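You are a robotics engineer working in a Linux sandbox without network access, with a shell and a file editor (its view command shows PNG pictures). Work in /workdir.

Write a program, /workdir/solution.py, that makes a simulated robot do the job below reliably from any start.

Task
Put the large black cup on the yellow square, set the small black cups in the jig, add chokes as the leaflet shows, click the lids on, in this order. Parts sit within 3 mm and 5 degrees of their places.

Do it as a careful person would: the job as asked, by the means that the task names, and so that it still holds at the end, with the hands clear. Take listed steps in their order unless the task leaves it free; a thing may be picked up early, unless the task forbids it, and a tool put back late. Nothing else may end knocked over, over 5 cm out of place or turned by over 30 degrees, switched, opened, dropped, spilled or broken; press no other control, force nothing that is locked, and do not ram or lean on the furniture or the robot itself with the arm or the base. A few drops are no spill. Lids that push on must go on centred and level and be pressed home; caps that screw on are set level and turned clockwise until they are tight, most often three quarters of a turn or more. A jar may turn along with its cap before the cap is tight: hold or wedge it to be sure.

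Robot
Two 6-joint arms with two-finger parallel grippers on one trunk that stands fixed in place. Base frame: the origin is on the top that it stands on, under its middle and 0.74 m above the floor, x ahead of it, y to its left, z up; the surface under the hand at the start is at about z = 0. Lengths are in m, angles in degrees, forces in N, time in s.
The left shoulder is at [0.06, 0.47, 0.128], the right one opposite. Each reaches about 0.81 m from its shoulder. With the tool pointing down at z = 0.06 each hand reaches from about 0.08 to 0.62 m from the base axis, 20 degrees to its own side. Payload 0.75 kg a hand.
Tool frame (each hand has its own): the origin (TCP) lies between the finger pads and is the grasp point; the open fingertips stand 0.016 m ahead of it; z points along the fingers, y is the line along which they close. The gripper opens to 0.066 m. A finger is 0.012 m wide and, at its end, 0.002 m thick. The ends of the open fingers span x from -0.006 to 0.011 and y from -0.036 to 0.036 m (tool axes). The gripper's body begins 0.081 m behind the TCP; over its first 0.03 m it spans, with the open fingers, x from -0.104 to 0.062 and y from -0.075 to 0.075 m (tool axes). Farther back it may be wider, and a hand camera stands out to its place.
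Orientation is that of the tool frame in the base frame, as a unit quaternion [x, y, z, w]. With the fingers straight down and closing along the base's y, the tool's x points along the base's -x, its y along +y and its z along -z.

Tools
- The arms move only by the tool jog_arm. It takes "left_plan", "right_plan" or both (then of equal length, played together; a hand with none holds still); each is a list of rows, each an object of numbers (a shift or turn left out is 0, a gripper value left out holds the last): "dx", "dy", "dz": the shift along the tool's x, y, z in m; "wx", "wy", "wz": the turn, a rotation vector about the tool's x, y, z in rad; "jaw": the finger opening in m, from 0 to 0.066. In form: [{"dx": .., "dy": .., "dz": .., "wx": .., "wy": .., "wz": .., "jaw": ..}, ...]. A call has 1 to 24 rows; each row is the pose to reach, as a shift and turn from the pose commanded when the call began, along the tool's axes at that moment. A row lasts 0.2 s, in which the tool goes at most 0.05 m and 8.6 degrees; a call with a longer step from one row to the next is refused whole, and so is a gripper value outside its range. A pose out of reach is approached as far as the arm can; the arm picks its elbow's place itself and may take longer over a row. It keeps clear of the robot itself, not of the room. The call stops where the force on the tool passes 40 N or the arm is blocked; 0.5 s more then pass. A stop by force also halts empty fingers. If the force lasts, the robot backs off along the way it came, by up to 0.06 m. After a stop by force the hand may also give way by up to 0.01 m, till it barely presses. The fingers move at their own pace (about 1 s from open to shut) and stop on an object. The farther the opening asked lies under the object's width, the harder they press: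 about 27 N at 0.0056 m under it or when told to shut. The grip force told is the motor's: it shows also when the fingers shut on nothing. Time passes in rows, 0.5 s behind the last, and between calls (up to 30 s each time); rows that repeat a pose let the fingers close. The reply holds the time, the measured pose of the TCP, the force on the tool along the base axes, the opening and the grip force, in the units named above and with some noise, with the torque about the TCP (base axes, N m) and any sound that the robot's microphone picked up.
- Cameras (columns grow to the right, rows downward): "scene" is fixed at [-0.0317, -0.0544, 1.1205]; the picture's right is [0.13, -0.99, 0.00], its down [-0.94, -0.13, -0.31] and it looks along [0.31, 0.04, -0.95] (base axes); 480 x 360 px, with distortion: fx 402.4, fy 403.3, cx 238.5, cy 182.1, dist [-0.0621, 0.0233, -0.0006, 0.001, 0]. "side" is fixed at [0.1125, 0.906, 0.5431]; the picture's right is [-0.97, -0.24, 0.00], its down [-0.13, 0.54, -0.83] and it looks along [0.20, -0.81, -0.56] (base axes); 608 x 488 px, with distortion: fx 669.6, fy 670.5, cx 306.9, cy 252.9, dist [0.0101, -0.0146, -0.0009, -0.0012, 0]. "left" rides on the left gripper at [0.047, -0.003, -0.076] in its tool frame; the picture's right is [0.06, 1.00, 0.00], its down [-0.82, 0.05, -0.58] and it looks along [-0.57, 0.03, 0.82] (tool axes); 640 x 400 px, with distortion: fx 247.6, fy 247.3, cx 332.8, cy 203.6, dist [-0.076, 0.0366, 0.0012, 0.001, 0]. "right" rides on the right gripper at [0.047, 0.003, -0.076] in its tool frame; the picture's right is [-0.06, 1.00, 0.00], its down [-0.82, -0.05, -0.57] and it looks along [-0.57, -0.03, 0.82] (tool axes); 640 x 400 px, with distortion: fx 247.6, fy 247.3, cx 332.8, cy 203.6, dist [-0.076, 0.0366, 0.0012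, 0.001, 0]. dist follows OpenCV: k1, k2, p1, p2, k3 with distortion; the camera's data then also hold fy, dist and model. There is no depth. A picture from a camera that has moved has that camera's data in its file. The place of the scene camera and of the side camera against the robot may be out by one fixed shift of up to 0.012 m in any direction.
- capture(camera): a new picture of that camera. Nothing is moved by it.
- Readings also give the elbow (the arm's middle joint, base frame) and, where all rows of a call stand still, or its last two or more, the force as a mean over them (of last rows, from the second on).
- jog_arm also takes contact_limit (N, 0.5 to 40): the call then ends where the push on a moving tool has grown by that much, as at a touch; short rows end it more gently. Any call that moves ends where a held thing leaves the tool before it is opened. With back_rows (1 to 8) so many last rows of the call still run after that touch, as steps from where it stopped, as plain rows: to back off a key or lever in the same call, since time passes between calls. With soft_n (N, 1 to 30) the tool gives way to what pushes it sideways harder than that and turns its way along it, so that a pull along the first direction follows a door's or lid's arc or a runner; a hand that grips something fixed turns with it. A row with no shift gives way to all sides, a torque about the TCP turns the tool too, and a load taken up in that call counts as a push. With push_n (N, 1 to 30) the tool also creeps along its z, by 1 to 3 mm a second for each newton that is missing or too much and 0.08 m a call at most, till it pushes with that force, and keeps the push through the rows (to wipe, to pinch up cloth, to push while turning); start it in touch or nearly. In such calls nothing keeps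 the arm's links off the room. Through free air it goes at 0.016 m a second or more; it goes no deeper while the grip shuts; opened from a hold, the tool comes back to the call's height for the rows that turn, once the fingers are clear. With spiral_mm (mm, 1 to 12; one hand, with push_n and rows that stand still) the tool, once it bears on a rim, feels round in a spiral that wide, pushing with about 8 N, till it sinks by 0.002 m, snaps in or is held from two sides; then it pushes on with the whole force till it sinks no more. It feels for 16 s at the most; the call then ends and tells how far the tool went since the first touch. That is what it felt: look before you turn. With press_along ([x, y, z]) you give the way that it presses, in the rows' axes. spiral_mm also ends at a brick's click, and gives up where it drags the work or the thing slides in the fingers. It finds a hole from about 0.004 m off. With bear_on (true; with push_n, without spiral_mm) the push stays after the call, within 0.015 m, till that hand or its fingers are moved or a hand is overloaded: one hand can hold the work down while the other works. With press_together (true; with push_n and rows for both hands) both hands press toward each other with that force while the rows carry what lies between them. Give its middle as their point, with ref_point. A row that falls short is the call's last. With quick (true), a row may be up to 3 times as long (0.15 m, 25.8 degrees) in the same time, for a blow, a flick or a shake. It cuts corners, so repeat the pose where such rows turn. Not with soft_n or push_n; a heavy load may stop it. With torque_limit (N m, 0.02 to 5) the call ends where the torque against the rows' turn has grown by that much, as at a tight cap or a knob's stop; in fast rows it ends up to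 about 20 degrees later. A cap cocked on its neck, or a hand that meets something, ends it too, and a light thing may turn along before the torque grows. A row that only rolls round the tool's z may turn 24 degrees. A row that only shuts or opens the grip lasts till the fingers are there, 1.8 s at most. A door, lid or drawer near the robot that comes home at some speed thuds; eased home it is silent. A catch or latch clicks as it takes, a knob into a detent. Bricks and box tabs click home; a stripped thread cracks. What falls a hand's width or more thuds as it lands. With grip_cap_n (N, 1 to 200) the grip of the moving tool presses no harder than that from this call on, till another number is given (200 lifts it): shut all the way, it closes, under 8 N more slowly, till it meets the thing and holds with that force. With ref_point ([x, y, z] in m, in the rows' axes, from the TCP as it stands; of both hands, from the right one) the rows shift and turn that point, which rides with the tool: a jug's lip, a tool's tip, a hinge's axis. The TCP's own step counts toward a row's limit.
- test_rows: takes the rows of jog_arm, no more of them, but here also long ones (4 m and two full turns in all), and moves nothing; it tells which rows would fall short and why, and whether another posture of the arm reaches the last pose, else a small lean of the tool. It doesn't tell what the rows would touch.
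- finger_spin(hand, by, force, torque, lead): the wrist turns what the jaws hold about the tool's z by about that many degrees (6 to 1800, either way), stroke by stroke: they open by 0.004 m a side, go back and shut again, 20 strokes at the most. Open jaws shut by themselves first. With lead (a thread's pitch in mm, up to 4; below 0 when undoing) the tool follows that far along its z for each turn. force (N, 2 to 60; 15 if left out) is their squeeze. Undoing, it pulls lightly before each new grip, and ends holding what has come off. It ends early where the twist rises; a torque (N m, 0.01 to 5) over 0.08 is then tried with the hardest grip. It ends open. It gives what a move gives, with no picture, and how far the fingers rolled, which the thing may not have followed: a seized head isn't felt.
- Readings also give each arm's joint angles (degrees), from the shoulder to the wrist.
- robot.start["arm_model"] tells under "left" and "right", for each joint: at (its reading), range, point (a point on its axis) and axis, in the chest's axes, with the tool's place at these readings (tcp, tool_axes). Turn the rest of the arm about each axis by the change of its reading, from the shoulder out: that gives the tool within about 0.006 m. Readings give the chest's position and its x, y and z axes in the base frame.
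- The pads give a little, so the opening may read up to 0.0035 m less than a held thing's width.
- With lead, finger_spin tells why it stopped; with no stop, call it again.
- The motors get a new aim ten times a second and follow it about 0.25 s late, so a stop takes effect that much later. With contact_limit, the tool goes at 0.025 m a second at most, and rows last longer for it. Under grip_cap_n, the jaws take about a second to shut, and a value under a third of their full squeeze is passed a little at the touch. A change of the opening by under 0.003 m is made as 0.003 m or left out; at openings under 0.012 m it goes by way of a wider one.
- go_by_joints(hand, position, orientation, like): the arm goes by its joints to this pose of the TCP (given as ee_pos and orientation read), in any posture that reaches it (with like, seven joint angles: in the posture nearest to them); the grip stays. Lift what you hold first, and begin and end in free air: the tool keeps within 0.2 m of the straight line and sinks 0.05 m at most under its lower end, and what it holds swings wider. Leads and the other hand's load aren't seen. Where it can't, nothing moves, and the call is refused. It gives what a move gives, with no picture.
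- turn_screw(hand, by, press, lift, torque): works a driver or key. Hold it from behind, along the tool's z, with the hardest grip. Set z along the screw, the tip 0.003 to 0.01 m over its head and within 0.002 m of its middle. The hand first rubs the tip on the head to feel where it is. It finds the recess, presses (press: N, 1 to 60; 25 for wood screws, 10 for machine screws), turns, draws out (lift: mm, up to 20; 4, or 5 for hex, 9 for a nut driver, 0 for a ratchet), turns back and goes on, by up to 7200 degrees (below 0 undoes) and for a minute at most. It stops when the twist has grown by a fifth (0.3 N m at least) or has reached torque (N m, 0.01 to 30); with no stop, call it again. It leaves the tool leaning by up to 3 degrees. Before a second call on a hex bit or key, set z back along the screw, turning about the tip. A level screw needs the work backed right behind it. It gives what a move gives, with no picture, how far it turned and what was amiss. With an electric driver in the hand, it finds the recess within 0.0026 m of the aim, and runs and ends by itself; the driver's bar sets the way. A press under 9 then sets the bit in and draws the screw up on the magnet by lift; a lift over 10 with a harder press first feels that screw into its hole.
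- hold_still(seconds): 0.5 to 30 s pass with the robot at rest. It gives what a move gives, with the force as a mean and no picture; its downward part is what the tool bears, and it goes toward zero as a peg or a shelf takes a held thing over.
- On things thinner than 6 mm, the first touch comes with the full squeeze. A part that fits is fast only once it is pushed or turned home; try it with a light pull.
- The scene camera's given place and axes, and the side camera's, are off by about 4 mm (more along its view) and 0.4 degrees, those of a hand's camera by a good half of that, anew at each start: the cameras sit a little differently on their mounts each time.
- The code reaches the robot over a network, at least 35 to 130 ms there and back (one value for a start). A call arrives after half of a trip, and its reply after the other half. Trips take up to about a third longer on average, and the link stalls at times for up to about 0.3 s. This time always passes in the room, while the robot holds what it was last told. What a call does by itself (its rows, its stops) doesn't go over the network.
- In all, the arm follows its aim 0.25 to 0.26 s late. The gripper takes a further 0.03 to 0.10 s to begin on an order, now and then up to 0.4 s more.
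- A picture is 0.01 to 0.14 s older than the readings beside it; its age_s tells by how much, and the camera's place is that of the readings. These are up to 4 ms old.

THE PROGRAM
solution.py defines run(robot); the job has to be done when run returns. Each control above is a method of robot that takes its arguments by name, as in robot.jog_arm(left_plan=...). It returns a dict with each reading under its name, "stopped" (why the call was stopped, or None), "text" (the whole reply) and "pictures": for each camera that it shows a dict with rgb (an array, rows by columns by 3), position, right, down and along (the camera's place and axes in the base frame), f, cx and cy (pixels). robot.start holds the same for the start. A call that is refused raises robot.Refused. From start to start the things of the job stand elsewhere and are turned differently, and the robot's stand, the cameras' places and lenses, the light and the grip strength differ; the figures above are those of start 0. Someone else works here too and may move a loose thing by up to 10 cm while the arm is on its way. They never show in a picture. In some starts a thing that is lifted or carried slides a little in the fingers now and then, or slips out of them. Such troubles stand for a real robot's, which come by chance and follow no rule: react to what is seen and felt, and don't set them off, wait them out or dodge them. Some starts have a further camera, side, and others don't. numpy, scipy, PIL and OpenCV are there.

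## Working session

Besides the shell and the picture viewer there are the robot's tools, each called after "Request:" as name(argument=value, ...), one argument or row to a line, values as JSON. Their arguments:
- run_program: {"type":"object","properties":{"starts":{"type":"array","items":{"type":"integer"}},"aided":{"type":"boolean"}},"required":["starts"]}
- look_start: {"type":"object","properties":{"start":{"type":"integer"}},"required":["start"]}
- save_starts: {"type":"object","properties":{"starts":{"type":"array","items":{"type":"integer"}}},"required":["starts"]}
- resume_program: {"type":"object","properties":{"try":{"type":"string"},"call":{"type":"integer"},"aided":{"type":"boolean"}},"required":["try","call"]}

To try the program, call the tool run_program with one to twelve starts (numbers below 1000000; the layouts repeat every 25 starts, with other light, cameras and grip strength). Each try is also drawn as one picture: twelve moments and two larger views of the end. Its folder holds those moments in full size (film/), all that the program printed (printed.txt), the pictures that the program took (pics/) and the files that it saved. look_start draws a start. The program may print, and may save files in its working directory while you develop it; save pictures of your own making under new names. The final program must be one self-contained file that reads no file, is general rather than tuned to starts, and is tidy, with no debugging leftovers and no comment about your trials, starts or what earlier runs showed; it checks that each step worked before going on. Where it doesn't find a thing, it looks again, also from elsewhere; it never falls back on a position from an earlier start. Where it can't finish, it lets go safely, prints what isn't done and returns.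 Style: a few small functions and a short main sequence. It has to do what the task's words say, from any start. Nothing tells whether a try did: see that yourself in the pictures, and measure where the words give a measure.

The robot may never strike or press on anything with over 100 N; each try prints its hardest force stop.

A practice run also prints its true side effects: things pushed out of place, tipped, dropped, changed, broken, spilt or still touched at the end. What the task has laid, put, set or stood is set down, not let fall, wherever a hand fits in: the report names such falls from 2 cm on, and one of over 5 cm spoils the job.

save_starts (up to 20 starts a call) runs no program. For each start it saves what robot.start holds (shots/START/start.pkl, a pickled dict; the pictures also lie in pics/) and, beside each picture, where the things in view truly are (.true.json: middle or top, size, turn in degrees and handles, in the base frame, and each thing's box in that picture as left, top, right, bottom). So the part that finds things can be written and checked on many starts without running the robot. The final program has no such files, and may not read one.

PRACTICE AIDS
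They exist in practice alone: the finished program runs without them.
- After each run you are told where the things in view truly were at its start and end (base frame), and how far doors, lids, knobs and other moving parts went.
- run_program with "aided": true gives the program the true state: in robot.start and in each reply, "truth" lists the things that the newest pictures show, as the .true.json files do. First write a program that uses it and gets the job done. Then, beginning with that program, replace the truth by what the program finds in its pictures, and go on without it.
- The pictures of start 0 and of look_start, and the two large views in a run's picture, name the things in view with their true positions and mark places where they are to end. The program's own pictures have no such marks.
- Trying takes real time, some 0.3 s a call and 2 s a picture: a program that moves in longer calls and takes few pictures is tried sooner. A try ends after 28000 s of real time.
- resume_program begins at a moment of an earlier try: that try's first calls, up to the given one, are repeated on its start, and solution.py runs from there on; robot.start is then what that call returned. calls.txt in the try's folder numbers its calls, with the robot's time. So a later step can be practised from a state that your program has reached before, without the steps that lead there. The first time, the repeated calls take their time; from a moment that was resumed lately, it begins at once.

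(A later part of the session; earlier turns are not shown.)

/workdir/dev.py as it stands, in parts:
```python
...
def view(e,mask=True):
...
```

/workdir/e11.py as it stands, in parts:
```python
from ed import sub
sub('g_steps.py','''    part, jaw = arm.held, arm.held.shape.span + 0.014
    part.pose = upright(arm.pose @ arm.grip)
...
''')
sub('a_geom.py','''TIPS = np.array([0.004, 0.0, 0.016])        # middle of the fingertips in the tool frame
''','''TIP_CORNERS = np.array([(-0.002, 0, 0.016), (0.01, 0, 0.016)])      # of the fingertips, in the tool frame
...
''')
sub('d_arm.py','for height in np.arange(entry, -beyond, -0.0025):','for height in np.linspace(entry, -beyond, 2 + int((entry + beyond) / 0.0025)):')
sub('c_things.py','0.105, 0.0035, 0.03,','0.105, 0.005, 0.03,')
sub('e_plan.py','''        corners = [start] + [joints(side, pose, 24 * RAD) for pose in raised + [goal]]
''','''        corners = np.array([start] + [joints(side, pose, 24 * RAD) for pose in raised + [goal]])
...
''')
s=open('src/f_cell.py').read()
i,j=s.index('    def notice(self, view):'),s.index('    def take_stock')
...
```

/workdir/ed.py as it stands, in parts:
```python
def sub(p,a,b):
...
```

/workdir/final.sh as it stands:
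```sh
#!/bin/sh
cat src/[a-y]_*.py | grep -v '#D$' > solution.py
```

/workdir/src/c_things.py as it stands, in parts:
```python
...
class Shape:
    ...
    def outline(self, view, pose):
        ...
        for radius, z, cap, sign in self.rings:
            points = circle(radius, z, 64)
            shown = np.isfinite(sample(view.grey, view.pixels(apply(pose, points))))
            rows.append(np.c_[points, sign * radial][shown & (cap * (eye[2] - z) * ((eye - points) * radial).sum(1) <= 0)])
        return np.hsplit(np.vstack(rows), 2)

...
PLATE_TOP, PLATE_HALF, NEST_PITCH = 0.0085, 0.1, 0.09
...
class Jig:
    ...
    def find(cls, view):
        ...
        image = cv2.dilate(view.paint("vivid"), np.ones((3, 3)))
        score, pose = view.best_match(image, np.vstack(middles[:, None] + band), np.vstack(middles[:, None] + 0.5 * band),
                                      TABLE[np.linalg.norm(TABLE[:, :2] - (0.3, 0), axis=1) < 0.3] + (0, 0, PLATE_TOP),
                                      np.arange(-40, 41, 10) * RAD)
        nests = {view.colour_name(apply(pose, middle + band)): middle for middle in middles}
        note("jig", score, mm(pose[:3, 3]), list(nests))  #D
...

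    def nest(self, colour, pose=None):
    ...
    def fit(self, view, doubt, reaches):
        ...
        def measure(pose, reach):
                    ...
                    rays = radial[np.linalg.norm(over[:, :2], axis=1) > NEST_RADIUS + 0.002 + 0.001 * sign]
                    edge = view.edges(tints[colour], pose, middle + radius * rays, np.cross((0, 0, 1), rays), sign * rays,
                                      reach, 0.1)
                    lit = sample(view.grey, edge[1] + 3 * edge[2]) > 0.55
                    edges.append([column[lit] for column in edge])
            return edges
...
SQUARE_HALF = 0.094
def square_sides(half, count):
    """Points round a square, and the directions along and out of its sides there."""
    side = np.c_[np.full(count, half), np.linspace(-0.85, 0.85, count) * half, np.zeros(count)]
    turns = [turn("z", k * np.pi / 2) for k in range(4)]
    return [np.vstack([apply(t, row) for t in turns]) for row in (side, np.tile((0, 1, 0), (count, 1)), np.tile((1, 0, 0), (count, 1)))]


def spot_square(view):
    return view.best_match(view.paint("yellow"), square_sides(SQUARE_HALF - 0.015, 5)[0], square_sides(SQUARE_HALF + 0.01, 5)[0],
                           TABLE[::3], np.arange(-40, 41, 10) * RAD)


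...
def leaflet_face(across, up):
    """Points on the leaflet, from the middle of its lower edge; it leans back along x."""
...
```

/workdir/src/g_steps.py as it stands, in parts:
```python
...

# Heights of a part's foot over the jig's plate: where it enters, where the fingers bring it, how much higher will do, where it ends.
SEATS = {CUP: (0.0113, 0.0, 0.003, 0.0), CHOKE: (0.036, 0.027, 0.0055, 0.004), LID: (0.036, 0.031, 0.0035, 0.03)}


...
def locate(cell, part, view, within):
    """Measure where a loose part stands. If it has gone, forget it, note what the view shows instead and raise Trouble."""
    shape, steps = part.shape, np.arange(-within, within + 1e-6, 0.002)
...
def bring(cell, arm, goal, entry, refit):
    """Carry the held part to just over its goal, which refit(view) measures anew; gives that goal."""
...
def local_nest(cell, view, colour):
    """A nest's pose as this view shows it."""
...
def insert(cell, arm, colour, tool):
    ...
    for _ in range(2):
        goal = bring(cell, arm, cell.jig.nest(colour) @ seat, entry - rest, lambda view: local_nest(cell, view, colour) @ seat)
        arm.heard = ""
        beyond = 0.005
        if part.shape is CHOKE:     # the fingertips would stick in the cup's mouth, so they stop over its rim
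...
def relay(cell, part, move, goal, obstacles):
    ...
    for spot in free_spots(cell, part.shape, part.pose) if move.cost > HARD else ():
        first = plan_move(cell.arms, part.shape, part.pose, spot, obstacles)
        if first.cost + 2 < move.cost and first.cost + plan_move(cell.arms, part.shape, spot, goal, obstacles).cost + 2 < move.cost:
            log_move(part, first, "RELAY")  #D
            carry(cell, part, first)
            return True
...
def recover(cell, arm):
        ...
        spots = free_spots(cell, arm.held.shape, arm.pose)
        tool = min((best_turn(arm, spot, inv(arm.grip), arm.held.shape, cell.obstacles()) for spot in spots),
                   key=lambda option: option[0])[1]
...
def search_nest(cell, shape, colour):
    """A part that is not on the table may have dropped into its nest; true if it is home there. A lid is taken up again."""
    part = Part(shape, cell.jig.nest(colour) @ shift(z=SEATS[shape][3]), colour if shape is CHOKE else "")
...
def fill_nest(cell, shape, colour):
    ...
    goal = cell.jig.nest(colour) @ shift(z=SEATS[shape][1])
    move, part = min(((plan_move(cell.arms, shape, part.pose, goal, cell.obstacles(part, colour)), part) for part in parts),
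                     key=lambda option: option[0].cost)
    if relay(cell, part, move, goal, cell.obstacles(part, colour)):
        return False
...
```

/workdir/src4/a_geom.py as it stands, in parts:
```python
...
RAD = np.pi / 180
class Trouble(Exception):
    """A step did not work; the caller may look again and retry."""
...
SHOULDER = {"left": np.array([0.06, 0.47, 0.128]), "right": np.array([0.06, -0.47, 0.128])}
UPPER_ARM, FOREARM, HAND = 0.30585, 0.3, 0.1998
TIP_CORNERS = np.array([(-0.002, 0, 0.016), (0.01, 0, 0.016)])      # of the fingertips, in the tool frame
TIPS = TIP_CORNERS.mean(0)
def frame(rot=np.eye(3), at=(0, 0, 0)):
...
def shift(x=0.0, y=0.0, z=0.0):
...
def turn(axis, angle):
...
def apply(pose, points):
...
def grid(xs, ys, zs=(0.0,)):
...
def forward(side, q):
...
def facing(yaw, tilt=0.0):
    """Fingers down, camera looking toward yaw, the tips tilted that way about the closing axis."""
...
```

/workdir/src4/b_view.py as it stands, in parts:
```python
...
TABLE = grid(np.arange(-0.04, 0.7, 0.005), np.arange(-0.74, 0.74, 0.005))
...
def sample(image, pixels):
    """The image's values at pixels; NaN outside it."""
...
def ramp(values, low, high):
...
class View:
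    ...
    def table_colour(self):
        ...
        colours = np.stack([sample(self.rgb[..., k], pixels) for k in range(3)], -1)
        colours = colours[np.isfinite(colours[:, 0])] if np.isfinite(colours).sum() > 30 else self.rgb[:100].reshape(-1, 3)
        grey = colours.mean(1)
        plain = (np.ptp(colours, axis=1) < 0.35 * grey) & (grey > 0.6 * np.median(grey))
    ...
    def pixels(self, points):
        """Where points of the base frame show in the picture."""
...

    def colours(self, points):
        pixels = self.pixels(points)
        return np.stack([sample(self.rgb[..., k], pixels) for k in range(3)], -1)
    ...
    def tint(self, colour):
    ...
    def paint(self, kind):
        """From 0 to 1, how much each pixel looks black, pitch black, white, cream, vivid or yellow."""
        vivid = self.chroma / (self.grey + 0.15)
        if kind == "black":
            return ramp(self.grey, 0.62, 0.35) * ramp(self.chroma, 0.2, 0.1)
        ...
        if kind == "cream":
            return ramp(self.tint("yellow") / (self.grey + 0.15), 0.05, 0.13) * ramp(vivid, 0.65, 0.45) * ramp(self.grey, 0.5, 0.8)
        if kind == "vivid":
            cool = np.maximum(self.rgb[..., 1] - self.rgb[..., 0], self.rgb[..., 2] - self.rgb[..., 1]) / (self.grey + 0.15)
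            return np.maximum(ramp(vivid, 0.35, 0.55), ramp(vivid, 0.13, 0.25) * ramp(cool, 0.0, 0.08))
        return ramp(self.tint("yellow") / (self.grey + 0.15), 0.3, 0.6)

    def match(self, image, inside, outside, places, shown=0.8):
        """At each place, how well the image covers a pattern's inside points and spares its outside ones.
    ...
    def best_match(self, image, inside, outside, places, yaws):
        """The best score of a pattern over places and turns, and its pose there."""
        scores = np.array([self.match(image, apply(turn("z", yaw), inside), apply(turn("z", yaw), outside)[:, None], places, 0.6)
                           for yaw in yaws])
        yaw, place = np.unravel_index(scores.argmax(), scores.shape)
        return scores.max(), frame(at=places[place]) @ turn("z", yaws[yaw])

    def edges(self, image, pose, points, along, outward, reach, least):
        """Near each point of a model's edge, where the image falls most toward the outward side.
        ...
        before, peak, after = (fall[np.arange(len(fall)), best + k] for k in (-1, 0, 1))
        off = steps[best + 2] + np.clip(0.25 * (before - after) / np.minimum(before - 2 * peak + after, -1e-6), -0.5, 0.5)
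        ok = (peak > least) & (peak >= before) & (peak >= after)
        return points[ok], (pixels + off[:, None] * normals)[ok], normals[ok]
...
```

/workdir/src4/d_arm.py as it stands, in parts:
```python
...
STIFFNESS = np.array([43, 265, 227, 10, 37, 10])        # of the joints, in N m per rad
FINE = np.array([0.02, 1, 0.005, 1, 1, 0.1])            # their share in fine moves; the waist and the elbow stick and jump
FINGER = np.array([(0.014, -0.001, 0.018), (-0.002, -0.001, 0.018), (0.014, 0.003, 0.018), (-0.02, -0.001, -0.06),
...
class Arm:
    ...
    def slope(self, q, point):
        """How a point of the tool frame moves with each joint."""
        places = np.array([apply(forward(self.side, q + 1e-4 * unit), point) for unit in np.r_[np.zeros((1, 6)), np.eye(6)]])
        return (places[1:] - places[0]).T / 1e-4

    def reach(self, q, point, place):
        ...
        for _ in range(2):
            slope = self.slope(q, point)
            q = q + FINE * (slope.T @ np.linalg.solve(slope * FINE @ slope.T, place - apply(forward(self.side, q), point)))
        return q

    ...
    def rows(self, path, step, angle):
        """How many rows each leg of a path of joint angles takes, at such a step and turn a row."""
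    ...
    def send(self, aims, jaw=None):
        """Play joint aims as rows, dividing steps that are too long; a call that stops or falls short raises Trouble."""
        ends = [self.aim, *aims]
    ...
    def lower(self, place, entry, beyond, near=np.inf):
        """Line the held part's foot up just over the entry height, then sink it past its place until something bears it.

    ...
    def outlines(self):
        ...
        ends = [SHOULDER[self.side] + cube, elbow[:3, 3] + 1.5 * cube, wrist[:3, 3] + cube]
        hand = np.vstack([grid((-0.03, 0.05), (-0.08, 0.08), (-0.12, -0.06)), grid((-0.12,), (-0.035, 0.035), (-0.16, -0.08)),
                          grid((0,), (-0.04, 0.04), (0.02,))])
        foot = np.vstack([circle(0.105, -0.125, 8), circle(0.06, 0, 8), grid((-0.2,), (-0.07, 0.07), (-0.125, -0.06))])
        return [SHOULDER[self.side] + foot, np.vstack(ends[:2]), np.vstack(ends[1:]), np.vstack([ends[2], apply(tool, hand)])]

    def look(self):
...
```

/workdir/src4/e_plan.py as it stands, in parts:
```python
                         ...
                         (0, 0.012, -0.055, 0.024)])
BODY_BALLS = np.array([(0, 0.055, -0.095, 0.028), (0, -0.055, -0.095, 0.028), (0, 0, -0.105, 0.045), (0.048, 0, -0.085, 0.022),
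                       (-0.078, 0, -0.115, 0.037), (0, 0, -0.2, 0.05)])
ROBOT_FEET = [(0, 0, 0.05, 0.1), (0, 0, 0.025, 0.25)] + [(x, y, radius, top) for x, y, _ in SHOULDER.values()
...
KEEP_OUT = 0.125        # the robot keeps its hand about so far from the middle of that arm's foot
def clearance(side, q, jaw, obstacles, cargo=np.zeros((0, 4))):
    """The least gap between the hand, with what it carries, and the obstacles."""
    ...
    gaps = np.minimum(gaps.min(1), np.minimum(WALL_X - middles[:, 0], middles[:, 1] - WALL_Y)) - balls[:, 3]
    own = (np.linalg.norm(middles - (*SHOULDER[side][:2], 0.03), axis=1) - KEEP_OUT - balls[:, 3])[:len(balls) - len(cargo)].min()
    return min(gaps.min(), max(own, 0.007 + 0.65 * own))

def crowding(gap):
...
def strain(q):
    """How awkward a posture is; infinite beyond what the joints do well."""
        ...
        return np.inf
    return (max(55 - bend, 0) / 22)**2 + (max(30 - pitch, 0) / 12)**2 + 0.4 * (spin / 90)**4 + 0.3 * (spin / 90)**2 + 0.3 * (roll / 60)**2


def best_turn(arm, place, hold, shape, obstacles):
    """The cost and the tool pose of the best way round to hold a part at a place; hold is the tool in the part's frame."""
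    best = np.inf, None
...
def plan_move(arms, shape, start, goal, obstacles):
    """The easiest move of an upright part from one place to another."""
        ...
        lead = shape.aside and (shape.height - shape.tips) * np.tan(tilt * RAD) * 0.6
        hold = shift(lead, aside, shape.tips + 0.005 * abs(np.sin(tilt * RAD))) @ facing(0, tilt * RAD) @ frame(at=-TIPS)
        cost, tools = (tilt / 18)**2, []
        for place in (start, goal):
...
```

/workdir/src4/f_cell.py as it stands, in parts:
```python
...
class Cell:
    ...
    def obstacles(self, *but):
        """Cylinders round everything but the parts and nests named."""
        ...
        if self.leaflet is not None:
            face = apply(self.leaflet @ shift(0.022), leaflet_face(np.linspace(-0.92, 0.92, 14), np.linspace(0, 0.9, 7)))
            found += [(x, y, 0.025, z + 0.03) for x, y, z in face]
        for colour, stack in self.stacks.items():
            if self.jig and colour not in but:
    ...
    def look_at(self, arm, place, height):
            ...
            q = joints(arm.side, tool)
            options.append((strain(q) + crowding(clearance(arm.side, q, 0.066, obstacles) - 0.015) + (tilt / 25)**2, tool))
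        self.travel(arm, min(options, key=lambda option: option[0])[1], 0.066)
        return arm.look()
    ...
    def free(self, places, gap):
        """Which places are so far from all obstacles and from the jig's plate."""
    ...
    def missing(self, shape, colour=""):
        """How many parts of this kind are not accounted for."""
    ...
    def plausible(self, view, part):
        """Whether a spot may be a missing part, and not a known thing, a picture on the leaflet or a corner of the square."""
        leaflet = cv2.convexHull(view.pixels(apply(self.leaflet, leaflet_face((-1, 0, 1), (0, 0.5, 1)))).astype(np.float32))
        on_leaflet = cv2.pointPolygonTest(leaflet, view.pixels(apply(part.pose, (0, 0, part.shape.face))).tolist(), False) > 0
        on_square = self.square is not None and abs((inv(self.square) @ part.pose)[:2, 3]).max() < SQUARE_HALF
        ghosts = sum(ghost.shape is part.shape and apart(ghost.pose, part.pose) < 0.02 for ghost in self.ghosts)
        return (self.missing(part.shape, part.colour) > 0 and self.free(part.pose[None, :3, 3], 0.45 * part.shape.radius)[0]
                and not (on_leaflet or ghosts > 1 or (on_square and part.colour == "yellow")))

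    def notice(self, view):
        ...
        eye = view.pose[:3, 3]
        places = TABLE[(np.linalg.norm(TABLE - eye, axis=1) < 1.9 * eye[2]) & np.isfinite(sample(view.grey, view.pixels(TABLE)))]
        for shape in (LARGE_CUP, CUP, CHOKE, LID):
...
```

```bash
cd /workdir; ./build.sh; cat t22.py | head -30; (python t31.py 0 3 20 22 > v/before31.txt 2>&1; python t22.py 0 1 2 3 > v/before22.txt 2>&1); tail -3 v/before22.txt | cut -c1-200; wc v/before*.txt
python - <<'E'
from ed import sub
sub('b_view.py','''        colours = colours[np.isfinite(colours[:, 0])] if np.isfinite(colours).sum() > 30 else self.rgb[:100].reshape(-1, 3)
''','''        shown = np.isfinite(colours[:, 0])
        colours = colours[shown] if shown.sum() > 10 else self.rgb[:100].reshape(-1, 3)
''')
sub('b_view.py','''        vivid = self.chroma / (self.grey + 0.15)
''','''        light = self.grey + 0.15
        vivid = self.chroma / light
''')
sub('b_view.py','''ramp(self.tint("yellow") / (self.grey + 0.15), 0.05, 0.13)''','''ramp(self.tint("yellow") / light, 0.05, 0.13)''')
sub('b_view.py','''self.rgb[..., 2] - self.rgb[..., 1]) / (self.grey + 0.15)''','''self.rgb[..., 2] - self.rgb[..., 1]) / light''')
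sub('b_view.py','''ramp(self.tint("yellow") / (self.grey + 0.15), 0.3, 0.6)''','''ramp(self.tint("yellow") / light, 0.3, 0.6)''')
sub('b_view.py','''        scores = np.array([self.match(image, apply(turn("z", yaw), inside), apply(turn("z", yaw), outside)[:, None], places, 0.6)
                           for yaw in yaws])
        yaw, place = np.unravel_index(scores.argmax(), scores.shape)
        return scores.max(), frame(at=places[place]) @ turn("z", yaws[yaw])''','''        turns = [turn("z", yaw) for yaw in yaws]
        scores = np.array([self.match(image, apply(t, inside), apply(t, outside)[:, None], places, 0.6) for t in turns])
        best_turn, best_place = np.unravel_index(scores.argmax(), scores.shape)
        return scores.max(), frame(at=places[best_place]) @ turns[best_turn]'''.replace('best_turn','row').replace('best_place','column'))
sub('b_view.py','''        off = steps[best + 2] + np.clip(0.25 * (before - after) / np.minimum(before - 2 * peak + after, -1e-6), -0.5, 0.5)
''','''        curve = np.minimum(before - 2 * peak + after, -1e-6)
        off = steps[best + 2] + np.clip(0.25 * (before - after) / curve, -0.5, 0.5)
''')
sub('c_things.py','''            shown = np.isfinite(sample(view.grey, view.pixels(apply(pose, points))))
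            rows.append(np.c_[points, sign * radial][shown & (cap * (eye[2] - z) * ((eye - points) * radial).sum(1) <= 0)])
''','''            on_outline = cap * (eye[2] - z) * ((eye - points) * radial).sum(1) <= 0
            rows.append(np.c_[points, sign * radial][on_outline & view.shows(apply(pose, points))])
''')
sub('b_view.py','''    def colours(self, points):
''','''    def shows(self, points):
        return np.isfinite(sample(self.grey, self.pixels(points)))

    def colours(self, points):
''')
sub('f_cell.py','''np.isfinite(sample(view.grey, view.pixels(TABLE)))]''','''view.shows(TABLE)]''')
sub('c_things.py','''        score, pose = view.best_match(image, np.vstack(middles[:, None] + band), np.vstack(middles[:, None] + 0.5 * band),
                                      TABLE[np.linalg.norm(TABLE[:, :2] - (0.3, 0), axis=1) < 0.3] + (0, 0, PLATE_TOP),
                                      np.arange(-40, 41, 10) * RAD)
''','''        bands, floors = (np.vstack(middles[:, None] + scale * band) for scale in (1, 0.5))
        places = TABLE[np.linalg.norm(TABLE[:, :2] - (0.3, 0), axis=1) < 0.3] + (0, 0, PLATE_TOP)
        score, pose = view.best_match(image, bands, floors, places, np.arange(-40, 41, 10) * RAD)
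''')
sub('c_things.py','''                    edge = view.edges(tints[colour], pose, middle + radius * rays, np.cross((0, 0, 1), rays), sign * rays,
                                      reach, 0.1)
''','''                    along = np.cross((0, 0, 1), rays)
                    edge = view.edges(tints[colour], pose, middle + radius * rays, along, sign * rays, reach, 0.1)
''')
sub('c_things.py','''    turns = [turn("z", k * np.pi / 2) for k in range(4)]
    return [np.vstack([apply(t, row) for t in turns]) for row in (side, np.tile((0, 1, 0), (count, 1)), np.tile((1, 0, 0), (count, 1)))]
''','''    along, outward = np.tile((0, 1, 0), (count, 1)), np.tile((1, 0, 0), (count, 1))
    return [np.vstack([apply(turn("z", k * np.pi / 2), row) for k in range(4)]) for row in (side, along, outward)]
''')
sub('c_things.py','''    return view.best_match(view.paint("yellow"), square_sides(SQUARE_HALF - 0.015, 5)[0], square_sides(SQUARE_HALF + 0.01, 5)[0],
                           TABLE[::3], np.arange(-40, 41, 10) * RAD)
''','''    inside, outside = (square_sides(SQUARE_HALF + more, 5)[0] for more in (-0.015, 0.01))
    return view.best_match(view.paint("yellow"), inside, outside, TABLE[::3], np.arange(-40, 41, 10) * RAD)
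''')
sub('d_arm.py','# their share in fine moves; the waist and the elbow stick and jump','# their share in fine moves; waist and elbow stick and jump')
sub('d_arm.py','''        places = np.array([apply(forward(self.side, q + 1e-4 * unit), point) for unit in np.r_[np.zeros((1, 6)), np.eye(6)]])
        return (places[1:] - places[0]).T / 1e-4
''','''        places = np.array([apply(forward(self.side, q + 1e-4 * unit), point) for unit in np.eye(6)])
        return (places - apply(forward(self.side, q), point)).T / 1e-4
''')
sub('d_arm.py','''            slope = self.slope(q, point)
            q = q + FINE * (slope.T @ np.linalg.solve(slope * FINE @ slope.T, place - apply(forward(self.side, q), point)))
''','''            slope, miss = self.slope(q, point), place - apply(forward(self.side, q), point)
            q = q + FINE * (slope.T @ np.linalg.solve(slope * FINE @ slope.T, miss))
''')
sub('d_arm.py','"""Play joint aims as rows, dividing steps that are too long; a call that stops or falls short raises Trouble."""','"""Play joint aims as rows, dividing long steps; a call that stops or falls short raises Trouble."""')
sub('d_arm.py',"\"\"\"Line the held part's foot up just over the entry height, then sink it past its place until something bears it.","\"\"\"Line the held part's foot up over the entry height, then sink it past its place until something bears it.")
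sub('d_arm.py','''        hand = np.vstack([grid((-0.03, 0.05), (-0.08, 0.08), (-0.12, -0.06)), grid((-0.12,), (-0.035, 0.035), (-0.16, -0.08)),
                          grid((0,), (-0.04, 0.04), (0.02,))])
''','''        hand = np.vstack([grid((-0.03, 0.05), (-0.08, 0.08), (-0.12, -0.06)),
                          grid((-0.12,), (-0.035, 0.035), (-0.16, -0.08)), grid((0,), (-0.04, 0.04), (0.02,))])
''')
sub('d_arm.py','''        return [SHOULDER[self.side] + foot, np.vstack(ends[:2]), np.vstack(ends[1:]), np.vstack([ends[2], apply(tool, hand)])]
''','''        return [SHOULDER[self.side] + foot, np.vstack(ends[:2]), np.vstack(ends[1:]), np.r_[ends[2], apply(tool, hand)]]
''')
sub('e_plan.py','''BODY_BALLS = np.array([(0, 0.055, -0.095, 0.028), (0, -0.055, -0.095, 0.028), (0, 0, -0.105, 0.045), (0.048, 0, -0.085, 0.022),
                       (-0.078,''','''BODY_BALLS = np.array([(0, 0.055, -0.095, 0.028), (0, -0.055, -0.095, 0.028), (0, 0, -0.105, 0.045),
                       (0.048, 0, -0.085, 0.022), (-0.078,''')
sub('e_plan.py','''    own = (np.linalg.norm(middles - (*SHOULDER[side][:2], 0.03), axis=1) - KEEP_OUT - balls[:, 3])[:len(balls) - len(cargo)].min()
''','''    from_foot = np.linalg.norm(middles - (*SHOULDER[side][:2], 0.03), axis=1) - balls[:, 3]
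    own = from_foot[:len(balls) - len(cargo)].min() - KEEP_OUT
''')
sub('e_plan.py','''    return (max(55 - bend, 0) / 22)**2 + (max(30 - pitch, 0) / 12)**2 + 0.4 * (spin / 90)**4 + 0.3 * (spin / 90)**2 + 0.3 * (roll / 60)**2
''','''    stretched = (max(55 - bend, 0) / 22)**2 + (max(30 - pitch, 0) / 12)**2
    return stretched + 0.4 * (spin / 90)**4 + 0.3 * (spin / 90)**2 + 0.3 * (roll / 60)**2
''')
sub('e_plan.py','''"""The cost and the tool pose of the best way round to hold a part at a place; hold is the tool in the part's frame."""''','''"""Cost and tool pose of the best way round to hold a part at a place; hold is the tool in the part's frame."""''')
sub('e_plan.py','''        hold = shift(lead, aside, shape.tips + 0.005 * abs(np.sin(tilt * RAD))) @ facing(0, tilt * RAD) @ frame(at=-TIPS)
''','''        height = shape.tips + 0.005 * abs(np.sin(tilt * RAD))
        hold = shift(lead, aside, height) @ facing(0, tilt * RAD) @ frame(at=-TIPS)
''')
sub('f_cell.py','''            face = apply(self.leaflet @ shift(0.022), leaflet_face(np.linspace(-0.92, 0.92, 14), np.linspace(0, 0.9, 7)))
            found += [(x, y, 0.025, z + 0.03) for x, y, z in face]
''','''            face = leaflet_face(np.linspace(-0.92, 0.92, 14), np.linspace(0, 0.9, 7))
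            found += [(x, y, 0.025, z + 0.03) for x, y, z in apply(self.leaflet @ shift(0.022), face)]
''')
sub('f_cell.py','''            options.append((strain(q) + crowding(clearance(arm.side, q, 0.066, obstacles) - 0.015) + (tilt / 25)**2, tool))
''','''            gap = clearance(arm.side, q, OPEN, obstacles)
            options.append((strain(q) + crowding(gap - 0.015) + (tilt / 25)**2, tool))
''')
sub('f_cell.py','''        """Whether a spot may be a missing part, and not a known thing, a picture on the leaflet or a corner of the square."""
        leaflet = cv2.convexHull(view.pixels(apply(self.leaflet, leaflet_face((-1, 0, 1), (0, 0.5, 1)))).astype(np.float32))
        on_leaflet = cv2.pointPolygonTest(leaflet, view.pixels(apply(part.pose, (0, 0, part.shape.face))).tolist(), False) > 0
''','''        """Whether a spot may be a missing part, and not a known thing, a picture on the leaflet or the square."""
        leaflet = view.pixels(apply(self.leaflet, leaflet_face((-1, 0, 1), (0, 0.5, 1)))).astype(np.float32)
        pixel = view.pixels(apply(part.pose, (0, 0, part.shape.face))).tolist()
        on_leaflet = cv2.pointPolygonTest(cv2.convexHull(leaflet), pixel, False) > 0
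''')
sub('f_cell.py','''        return (self.missing(part.shape, part.colour) > 0 and self.free(part.pose[None, :3, 3], 0.45 * part.shape.radius)[0]
                and not (on_leaflet or ghosts > 1 or (on_square and part.colour == "yellow")))
''','''        if on_leaflet or ghosts > 1 or (on_square and part.colour == "yellow"):
            return False
        return self.missing(part.shape, part.colour) > 0 and self.free(part.pose[:3, 3:].T, 0.45 * part.shape.radius)[0]
''')
sub('g_steps.py','''# Heights of a part's foot over the jig's plate: where it enters, where the fingers bring it, how much higher will do, where it ends.
''','''# Heights of a part's foot over the jig's plate:
# where it enters, where the fingers bring it, how much higher will do, and where it ends.
''')
sub('g_steps.py','"""Measure where a loose part stands. If it has gone, forget it, note what the view shows instead and raise Trouble."""','"""Measure where a loose part stands. If it has gone, note what the view shows instead and raise Trouble."""')
sub('g_steps.py','''        goal = bring(cell, arm, cell.jig.nest(colour) @ seat, entry - rest, lambda view: local_nest(cell, view, colour) @ seat)
''','''        goal = bring(cell, arm, cell.jig.nest(colour) @ seat, entry - rest,
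                     lambda view: local_nest(cell, view, colour) @ seat)
''')
sub('g_steps.py','''        first = plan_move(cell.arms, part.shape, part.pose, spot, obstacles)
        if first.cost + 2 < move.cost and first.cost + plan_move(cell.arms, part.shape, spot, goal, obstacles).cost + 2 < move.cost:
''','''        first = plan_move(cell.arms, part.shape, part.pose, spot, obstacles)
        gain = move.cost - first.cost
        if gain > 2 and gain > 2 + plan_move(cell.arms, part.shape, spot, goal, obstacles).cost:
''')
sub('g_steps.py','"""A part that is not on the table may have dropped into its nest; true if it is home there. A lid is taken up again."""','"""A part that is not on the table may have dropped into its nest; true if it is home. A lid is taken up again."""')
sub('g_steps.py','''    move, part = min(((plan_move(cell.arms, shape, part.pose, goal, cell.obstacles(part, colour)), part) for part in parts),
                     key=lambda option: option[0].cost)
''','''    moves = [plan_move(cell.arms, shape, part.pose, goal, cell.obstacles(part, colour)) for part in parts]
    move, part = min(zip(moves, parts), key=lambda option: option[0].cost)
''')
sub('a_geom.py','''TIP_CORNERS = ''','''OPEN = 0.066                                                        # the fingers' widest opening
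TIP_CORNERS = ''')
E
sed -i 's/0\.066/OPEN/g' src/c_things.py src/f_cell.py; grep -n "OPEN" src/*.py | cut -c1-140; ./build.sh; python t31.py 0 3 20 22 > v/after31.txt 2>&1; python t22.py 0 1 2 3 > v/after22.txt 2>&1; diff v/before31.txt v/after31.txt; diff v/before22.txt v/after22.txt | head; awk 'length($0)>120 {print FILENAME":"FNR": "length($0)": "$0}' src/[a-y]_*.py | grep -v '#D$'
```

```text
from dev import *
from stats import truth
S.note=lambda *a:None
class R: pass
def kind(n): return 'choke' if 'choke' in n else {'large black cup':'large cup','small black cup':'small cup','cream lid':'lid'}.get(n)
res={};ims=[]
for s in range(40):
    r=R();r.start=st=pickle.load(open(f'shots/{s}/start.pkl','rb'));p=st['pictures']['scene'];T=truth(s)
    c=S.Cell(r);v=S.View(p,S.camera_pose(p),[b for a in c.arms for b in a.outlines()])
    sq=[t for t in T if t['name']=='yellow square'][0]['top']
    c.jig=S.Jig(S.shift(.296,sq[1]+.33,.0085),{k:np.array([x,y,0])*.045 for k,(x,y) in {'red':(1,1),'blue':(1,-1),'yellow':(-1,1),'green':(-1,-1)}.items()})
    v0=S.View(p,S.camera_pose(p));c.jig.slide(v0,12);v.pose=v0.pose;c.leaflet=S.spot_leaflet(v0)[1]
    leaflet = cv2.convexHull(v.pixels(S.apply(c.leaflet, S.leaflet_face((-1, 0, 1), (0, 0.5, 1)))).astype(np.float32))
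    for sh in SH.values():
        for pose in sh.spots(v,S.TABLE,0.5):
            sc=0
            px=v.pixels(S.apply(pose,(0,0,sh.face)))
            if not(c.free(pose[None,:3,3],.45*sh.radius)[0] and cv2.pointPolygonTest(leaflet,px.tolist(),False)<0): continue
            q,share=sh.fit(v,pose,S.ON_TABLE)
            d=min([np.linalg.norm(q[:2,3]-t['centre'][:2]) for t in T if kind(t['name'])==sh.name]+[1])
            res.setdefault((sh.name,d<.02),[]).append((sc,share,d))
            if (d>=.02 and share>.35) or (d<.02 and share<.55): ims.append(draw(v,[(px,(0,0,255))],px,25,3,text=f"{s} {sh.name[:5]} {int(d<.02)} {share:.2f}"))
for k in sorted(res):
    a=np.array(res[k]);print(k,len(a),'score',np.percentile(a[:,0],[0,10,50,100]).round(2),'share',np.percentile(a[:,1],[0,10,50,90,100]).round(2),S.mm(np.percentile(a[:,2],[50,100])))
if ims: mont(ims[:48],'v/a.png',12)
('lid', np.True_) 107 score [0. 0. 0. 0.] share [0.75 0.91 1.   1.   1.  ] [3.5 7.6]
('small cup', np.False_) 5 score [0. 0. 0. 0.] share [0.42 0.43 0.53 0.63 0.69] [374.2 672.2]
('small cup', np.True_) 98 score [0. 0. 0. 0.] share [0.26 0.65 0.82 1.   1.  ] [ 3.7 16.6]
   7  121  624 v/before22.txt
  12  205  946 v/before31.txt
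  19  326 1570 total
src/a_geom.py:26:OPEN = 0.066                                                        # the fingers' widest opening
src/c_things.py:91:            tips=0.021, span=0.0503, wide=OPEN, sure=0.5)
src/c_things.py:93:              tips=0.0105, span=0.042, wide=OPEN)
src/f_cell.py:79:            gap = clearance(arm.side, q, OPEN, obstacles)
src/f_cell.py:81:        self.travel(arm, min(options, key=lambda option: option[0])[1], OPEN)
src/f_cell.py:94:            self.travel(arm, lookout(arm, angle, radius), OPEN)
src/f_cell.py:117:            if strain(q) < np.inf and clearance(arm.side, q, OPEN, self.obstacles()) > 0.04:
src/f_cell.py:118:                self.travel(arm, tool, OPEN)
```

```bash
cd /workdir; ./final.sh; python -c "import solution"; sed -n '/^# -* handling/,$p' solution.py; grep -n "#" solution.py | grep -v "^[0-9]*:# ---" | cut -c1-170
```

```text
# ---------------------------------------------------------------- handling

# Heights of a part's foot over the jig's plate:
# where it enters, where the fingers bring it, how much higher will do, and where it ends.
SEATS = {CUP: (0.0113, 0.0, 0.003, 0.0), CHOKE: (0.036, 0.027, 0.0055, 0.004), LID: (0.036, 0.031, 0.0035, 0.03)}


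def upright(pose):
    return frame(at=pose[:3, 3]) @ turn("z", np.arctan2(pose[1, 0], pose[0, 0]))


def locate(cell, part, view, within):
    """Measure where a loose part stands. If it has gone, note what the view shows instead and raise Trouble."""
    shape, steps = part.shape, np.arange(-within, within + 1e-6, 0.002)
    guesses = [part.pose] + shape.spots(view, part.pose[:3, 3] + grid(steps, steps), 0.3, 0.4)[:1]
    pose, share = max((shape.fit(view, guess, ON_TABLE) for guess in guesses), key=lambda fit: fit[1])
    if share < 0.8 * shape.sure or (part.colour and part.colour != view.colour_name(apply(pose, shape.top()))):
        cell.loose.remove(part)
        cell.ghosts.append(part)
        cell.notice(view)
        raise Trouble(f"the {part} is not where it was")
    part.pose = frame(at=pose[:3, 3])


def check_grip(arm, view):
    """Make sure that the part is in the fingers, and measure it anew if it has slid in them."""
    shape, doubt = arm.held.shape, in_hand(arm.grip)
    if not arm.holds():
        raise Trouble(f"the {arm.held} is not in the fingers")
    kept = shape.fit(view, arm.pose @ arm.grip, 0.03 * doubt)[1]
    pose, share = shape.fit(view, arm.pose @ arm.grip, doubt)
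    if share > max(kept + 0.2, 0.55):
        arm.grip = inv(arm.pose) @ pose


def pick(cell, arm, part, hold):
    """Come down on a part in stages, looking each time, and grip it; hold is the tool's pose in the part's frame."""
    shape, over = part.shape, part.shape.height - part.shape.tips
    arm.tried.append(joints(arm.side, part.pose @ hold))
    cell.travel(arm, shift(z=over + 0.06) @ part.pose @ hold, shape.wide)
    for rise, within in ((over + 0.014, 0.03), (0, 0.006)):
        locate(cell, part, arm.look(), within)
        arm.glide(shift(z=rise) @ part.pose @ hold)
    if shape is not LARGE_CUP:
        locate(cell, part, arm.look(), 0.004)
    if arm.settle(apply(part.pose @ hold, TIPS)) > 0.004:
        raise Trouble(f"the fingers do not get to the {part}")
    cell.loose.remove(part)
    arm.held, arm.grip = part, inv(arm.pose) @ part.pose
    arm.set_jaw(0.0)
    if not arm.holds():
        raise Trouble(f"the fingers missed the {part}")
    if shape is LARGE_CUP:
        arm.grip = inv(hold)
        arm.grip[1, 3] *= 0.93      # held by its rim, its foot swings toward the fingers
    else:
        pose, share = shape.fit(arm.look(), arm.pose @ arm.grip, GRIPPED)
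        if share > 0.4:
            arm.grip = inv(arm.pose) @ pose
    arm.glide(shift(z=0.02) @ arm.pose)


def bring(cell, arm, goal, entry, refit):
    """Carry the held part to just over its goal, which refit(view) measures anew; gives that goal."""
    cell.travel(arm, shift(z=entry + 0.03) @ goal @ inv(arm.grip))
    for _ in range(3):
        view, grip = arm.look(), arm.grip
        check_grip(arm, view)
        goal = refit(view)
        if arm.grip is grip and (arm.pose @ grip)[2, 3] < goal[2, 3] + entry + 0.018:
            break
        hover = arm.reach(joints(arm.side, goal @ inv(arm.grip)), arm.grip[:3, 3], goal[:3, 3] + (0, 0, entry + 0.01))
        arm.run([arm.q, hover], 0.01)
    return goal


def let_go(arm):
    """Open the fingers and rise clear of the part."""
    part = arm.held
    part.pose = upright(arm.pose @ arm.grip)
    arm.ease()
    arm.set_jaw(part.shape.span + 0.014)
    arm.held = None
    arm.glide(shift(z=part.shape.height - part.shape.tips + 0.025) @ arm.pose, 0.01)


def set_down(cell, arm, goal):
    """Stand the held part on the table."""
    part = arm.held
    entry = 0.002 + 0.08 * part.shape.aside
    bring(cell, arm, goal, entry, lambda view: goal)
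    arm.lower(goal[:3, 3], entry, 0.02)
    let_go(arm)
    part.pose = frame(at=(*part.pose[:2, 3], 0))
    cell.loose.append(part)


def carry(cell, part, move):
    """Move a part from one place on the table to another."""
    hold = inv(part.pose) @ move.take
    pick(cell, move.arm, part, hold)
    set_down(cell, move.arm, move.leave @ inv(hold))


def local_nest(cell, view, colour):
    """A nest's pose as this view shows it."""
    pose, edges = cell.jig.fit(view, (0.003, 0.003, 0.002, 0.005, 0.005, 0.008), (8, 5, 3, 2))
    return cell.jig.nest(colour, pose if len(edges[0]) > 25 else None)


def click(arm):
    """Press the held lid ever harder until it snaps home."""
    q, arm.heard = arm.q, ""
    for force in range(9, 43, 3):
        arm.press(q, force)
        if "snap" in arm.heard:
            return True
    return False


def seated(cell, view, part, colour):
    """Whether the view shows the part in the middle of a nest, level and all the way down."""
    nest = local_nest(cell, view, colour) @ shift(z=SEATS[part.shape][3])
    pose, share = part.shape.fit(view, nest, IN_NEST)
    off = untwist(inv(nest) @ pose)
    return share > 0.4 and np.linalg.norm(off[:2]) < 0.008 and off[2] < 0.004 and np.linalg.norm(off[3:5]) < 5 * RAD


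def insert(cell, arm, colour, tool):
    """Put the held part into a nest; the tool pose tells which way round."""
    part = arm.held
    entry, rest, slack, end = SEATS[part.shape]
    seat = inv(cell.jig.nest(colour)) @ upright(tool @ arm.grip)
    seat[:3, 3] = 0, 0, rest
    for _ in range(2):
        goal = bring(cell, arm, cell.jig.nest(colour) @ seat, entry - rest,
                     lambda view: local_nest(cell, view, colour) @ seat)
        arm.heard = ""
        beyond = 0.005
        if part.shape is CHOKE:     # the fingertips would stick in the cup's mouth, so they stop over its rim
            beyond = rest + apply(inv(arm.grip), TIP_CORNERS)[:, 2].min() - CUP.height - 0.0015
        arm.lower(goal[:3, 3], entry - rest, beyond, slack)
        check_grip(arm, arm.look())
        off = untwist(inv(goal) @ arm.pose @ arm.grip)
        if off[2] < slack and (part.shape is not LID or "snap" in arm.heard or click(arm)):
            break
        arm.glide(shift(z=entry - off[2] - rest + 0.015) @ arm.pose)
    else:
        raise Trouble(f"the {part} does not go into the {colour} nest")
    let_go(arm)
    part.pose = cell.jig.nest(colour) @ shift(z=end)
    cell.stacks[colour].append(part)
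    if not (seated(cell, arm.look(), part, colour) or seated(cell, cell.look_at(arm, part.pose, 0.17), part, colour)):
        cell.stacks[colour].remove(part)
        raise Trouble(f"the {part} is not seated in the {colour} nest")


def free_spots(cell, shape, near):
    """Clear places on the table that both arms reach well, the best first."""
    places = TABLE[::3][cell.free(TABLE[::3], shape.radius + 0.04) & (TABLE[::3, 0] > shape.radius)]
    reach = np.max([np.linalg.norm(places[:, :2] - shoulder[:2], axis=1) for shoulder in SHOULDER.values()], 0)
    order = np.argsort(reach + 0.2 * np.linalg.norm(places - near[:3, 3], axis=1))
    return [frame(at=place) for place in places[order[:400:20]]]


def relay(cell, part, move, goal, obstacles):
    """Where a move is hard, bring the part to a clear place from which it is easier; tells whether it did."""
    for spot in free_spots(cell, part.shape, part.pose) if move.cost > HARD else ():
        first = plan_move(cell.arms, part.shape, part.pose, spot, obstacles)
        gain = move.cost - first.cost
        if gain > 2 and gain > 2 + plan_move(cell.arms, part.shape, spot, goal, obstacles).cost:
            carry(cell, part, first)
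            return True
    if move.arm is None:
        raise Trouble(f"the {part} is out of reach")
    return False


def recover(cell, arm):
    """Lift a hand clear; put back what it still holds, or look for what it has lost."""
    lost = arm.held if arm.held and not arm.holds() else None
    if lost:
        arm.set_jaw(lost.shape.wide)
        arm.held = None
    if arm.pose[2, 3] < 0.16:
        arm.ease()
        arm.glide(shift(z=0.05) @ arm.pose)
    arm.fix_aim()
    if lost:
        cell.notice(cell.look_at(arm, frame(at=(*(arm.pose @ arm.grip)[:2, 3], lost.shape.height)), 0.2))
    elif arm.held:
        spots = free_spots(cell, arm.held.shape, arm.pose)
        tool = min((best_turn(arm, spot, inv(arm.grip), arm.held.shape, cell.obstacles()) for spot in spots),
                   key=lambda option: option[0])[1]
        if tool is None:
            raise Trouble(f"there is no room for the {arm.held}")
        set_down(cell, arm, upright(tool @ arm.grip))
    arm.upset = False


# ---------------------------------------------------------------- the job

HARD = 4        # the cost above which a move may be better made in two


def measure_large_cup(cell, arm, cup):
    """The way from the large cup to the middle of the square; both from one picture, once they are close."""
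    view = cell.look_at(arm, cell.square, 0.36)
    square, edges = fit_square(view, cell.square, (0.01, 0.01, 0.002, 0.003, 0.003, 0.1), (12, 8, 5, 3, 2))
    if len(edges[0]) < 30:
        cell.square = None
        raise Trouble("the yellow square is not where it seemed")
    cell.square = frame(at=(*square[:2, 3], 0)) @ turn("z", untwist(square)[5])
    if apart(cup.pose, square) > 0.04:
        view = cell.look_at(arm, cup.pose @ shift(z=LARGE_CUP.height), 0.22)
    locate(cell, cup, view, 0.04)
    return (square - cup.pose)[:2, 3]


def place_large_cup(cell, tolerance):
    """One go at the large cup; true once it stands in the middle of the square.

    It hangs askew from its rim, so it is set down anew by one and the same grip, allowing for how far off it landed.
    """
    cell.take_stock()
    cup = next((part for part in cell.loose if part.shape is LARGE_CUP), None)
    if cup is None or cell.square is None:
        raise Trouble("the large cup or its square is not to be seen")
    arm = cell.nearest_arm(cell.square)
    way = measure_large_cup(cell, arm, cup)
    move = plan_move([arm], LARGE_CUP, cup.pose, cell.square, cell.obstacles(cup))
    if np.linalg.norm(way) > 0.04 or move.arm is None:
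        if not relay(cell, cup, move, cell.square, cell.obstacles(cup)):
            carry(cell, cup, move)
        return False
    hold, goal = inv(cup.pose) @ move.take, cup.pose
    for go in range(5):
        if np.linalg.norm(way) < tolerance:
            return True
        goal = shift(*way * (1 if go < 2 else 0.6)) @ goal
        pick(cell, arm, cup, hold)
        set_down(cell, arm, goal)
        way = measure_large_cup(cell, arm, cup)
    return False


def search_nest(cell, shape, colour):
    """A part that is not on the table may have dropped into its nest; true if it is home. A lid is taken up again."""
    part = Part(shape, cell.jig.nest(colour) @ shift(z=SEATS[shape][3]), colour if shape is CHOKE else "")
    view = cell.look_at(cell.nearest_arm(part.pose), part.pose, 0.17)
    if shape is LID and shape.spots(view, part.pose[None, :3, 3], 0.3):
        cell.loose.append(Part(LID, part.pose @ shift(z=0.003)))
    elif shape is not LID and seated(cell, view, part, colour):
        cell.stacks[colour].append(part)
        return True
    raise Trouble(f"no {shape.name} for the {colour} nest is on the table")


def fill_nest(cell, shape, colour):
    """One go at the next part for a nest; true once it is in."""
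    cell.take_stock()
    parts = [part for part in cell.loose if part.shape is shape and part.colour in ("", colour)]
    if not parts:
        return search_nest(cell, shape, colour)
    goal = cell.jig.nest(colour) @ shift(z=SEATS[shape][1])
    moves = [plan_move(cell.arms, shape, part.pose, goal, cell.obstacles(part, colour)) for part in parts]
    move, part = min(zip(moves, parts), key=lambda option: option[0].cost)
    if relay(cell, part, move, goal, cell.obstacles(part, colour)):
        return False
    pick(cell, move.arm, part, inv(part.pose) @ move.take)
    insert(cell, move.arm, colour, move.leave)
    return True


def clear_hands(cell):
    for arm in cell.arms:
        cell.park(arm)
    return True


def get_bearings(cell):
    """Find the jig and calibrate the arms on it."""
    clear_hands(cell)
    cell.find_fixtures()
    cell.calibrate()
    return True


def persist(cell, step, *details):
    """Repeat a step, getting clear after any trouble, until it tells that it is done; false if it never does."""
    for arm in cell.arms:
        arm.tried = []
    for _ in range(8):
        try:
            for arm in sorted(cell.arms, key=lambda arm: arm.held is not None):
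                if arm.upset:
                    recover(cell, arm)
            if step(cell, *details):
                return True
        except (Trouble, ValueError, cell.robot.Refused) as why:
            print("Trouble:", why)
            for arm in cell.arms:
                arm.upset = True
    return False


def hardest_first(cell, shape):
    """The nests, those farthest from the parts of this shape first."""
    places = [part.pose[:3, 3] for part in cell.loose if part.shape is shape] or [np.zeros(3)]
    return sorted(cell.jig.nests, key=lambda colour: -apart(cell.jig.nest(colour), frame(at=np.mean(places, 0))))


def job(cell):
    """Do the steps in their order, as far as they succeed; gives what is left undone."""
    if not (persist(cell, get_bearings) and persist(cell, place_large_cup, 0.0016)):
        return "the large cup on its square, and all that follows"
    for shape in (CUP, CHOKE, LID):
        for colour in hardest_first(cell, shape):
            if not persist(cell, fill_nest, shape, colour):
                return f"the {shape.name} for the {colour} nest, and all that follows"
    if not persist(cell, place_large_cup, 0.0028):
        return "the large cup, which has left the middle of its square"
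    return None


def run(robot):
    cell = Cell(robot)
    undone = job(cell)
    persist(cell, clear_hands)
    print(f"Not done: {undone}." if undone else "Done.")
26:OPEN = 0.066                                                        # the fingers' widest opening
27:TIP_CORNERS = np.array([(-0.002, 0, 0.016), (0.01, 0, 0.016)])      # of the fingertips, in the tool frame
263:# Doubts about a part's pose, as rows of shifts and turns.
282:    face: float         # height of the face that shows from above
284:    rings: tuple        # round edges: radius, height, facing up (1) or down (-1) or seen all round (0), outward sign
285:    tips: float         # height of the fingertips in a grip
286:    span: float         # opening in a grip
287:    wide: float         # opening on the way down
288:    aside: float = 0.0  # distance of the grip from the axis
289:    sure: float = 0.58  # the share of its outline that confirms it
311:            return -np.tanh(np.hypot(0.5 * ratio.mean(2), 4.3 * ratio.std(2)))      # shade counts less than hue
462:JOINT_ZEROS = (0, 11.21, -11.21, 0, -0.04, 0)           # the upper arm is cranked
463:STIFFNESS = np.array([43, 265, 227, 10, 37, 10])        # of the joints, in N m per rad
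464:FINE = np.array([0.02, 1, 0.005, 1, 1, 0.1])            # their share in fine moves; waist and elbow stick and jump
482:        self.offset = np.zeros(6)                       # true joint angle less its reading
483:        self.lead = RAD * np.array([[0, 0, 0, 0, 0, 0],                       # constant,
484:                                    [0, -1.4, -0.7, 0, -0.2, 0],              # times gravity,
485:                                    [0.28, 0.55, 0.44, 0.2, 0.15, 0.3]]).T    # times direction
487:        self.way = np.zeros(6)                          # the direction in which each joint last turned
488:        self.held, self.grip = None, None               # the part in the fingers, and its pose in the tool frame
490:        self.upset = True                               # whether it has to get clear and find its aim anew
491:        self.tried = []                                 # postures in which it has gripped for the present step
493:        self.aim = self.reading                         # commanded joint angles
676:# The hand as balls (x, y, z, radius) in the tool frame; obstacles as upright cylinders (x, y, radius, top).
684:KEEP_OUT = 0.125        # the robot keeps its hand about so far from the middle of that arm's foot
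778:# Views for an arm to calibrate on: turn toward the middle, tilt, camera height, roll.
781:# Places for an arm to search from: turn toward the middle, distance from the shoulder.
808:        self.loose = []                                 # parts on the table
809:        self.stacks = {colour: [] for colour in HUES}   # parts in each nest
810:        self.ghosts = []                                # parts that a close look did not confirm
958:# Heights of a part's foot over the jig's plate:
959:# where it enters, where the fingers bring it, how much higher will do, and where it ends.
1010:        arm.grip[1, 3] *= 0.93      # held by its rim, its foot swings toward the fingers
1095:        if part.shape is CHOKE:     # the fingertips would stick in the cup's mouth, so they stop over its rim
1158:HARD = 4        # the cost above which a move may be better made in two
```

```bash
cd /workdir; rm -rf src5; cp -r src src5; cp solution.py v/final1.py; md5sum solution.py
```

```text
1a1fade899d2f121bbdac7c4286201b2  solution.py
```

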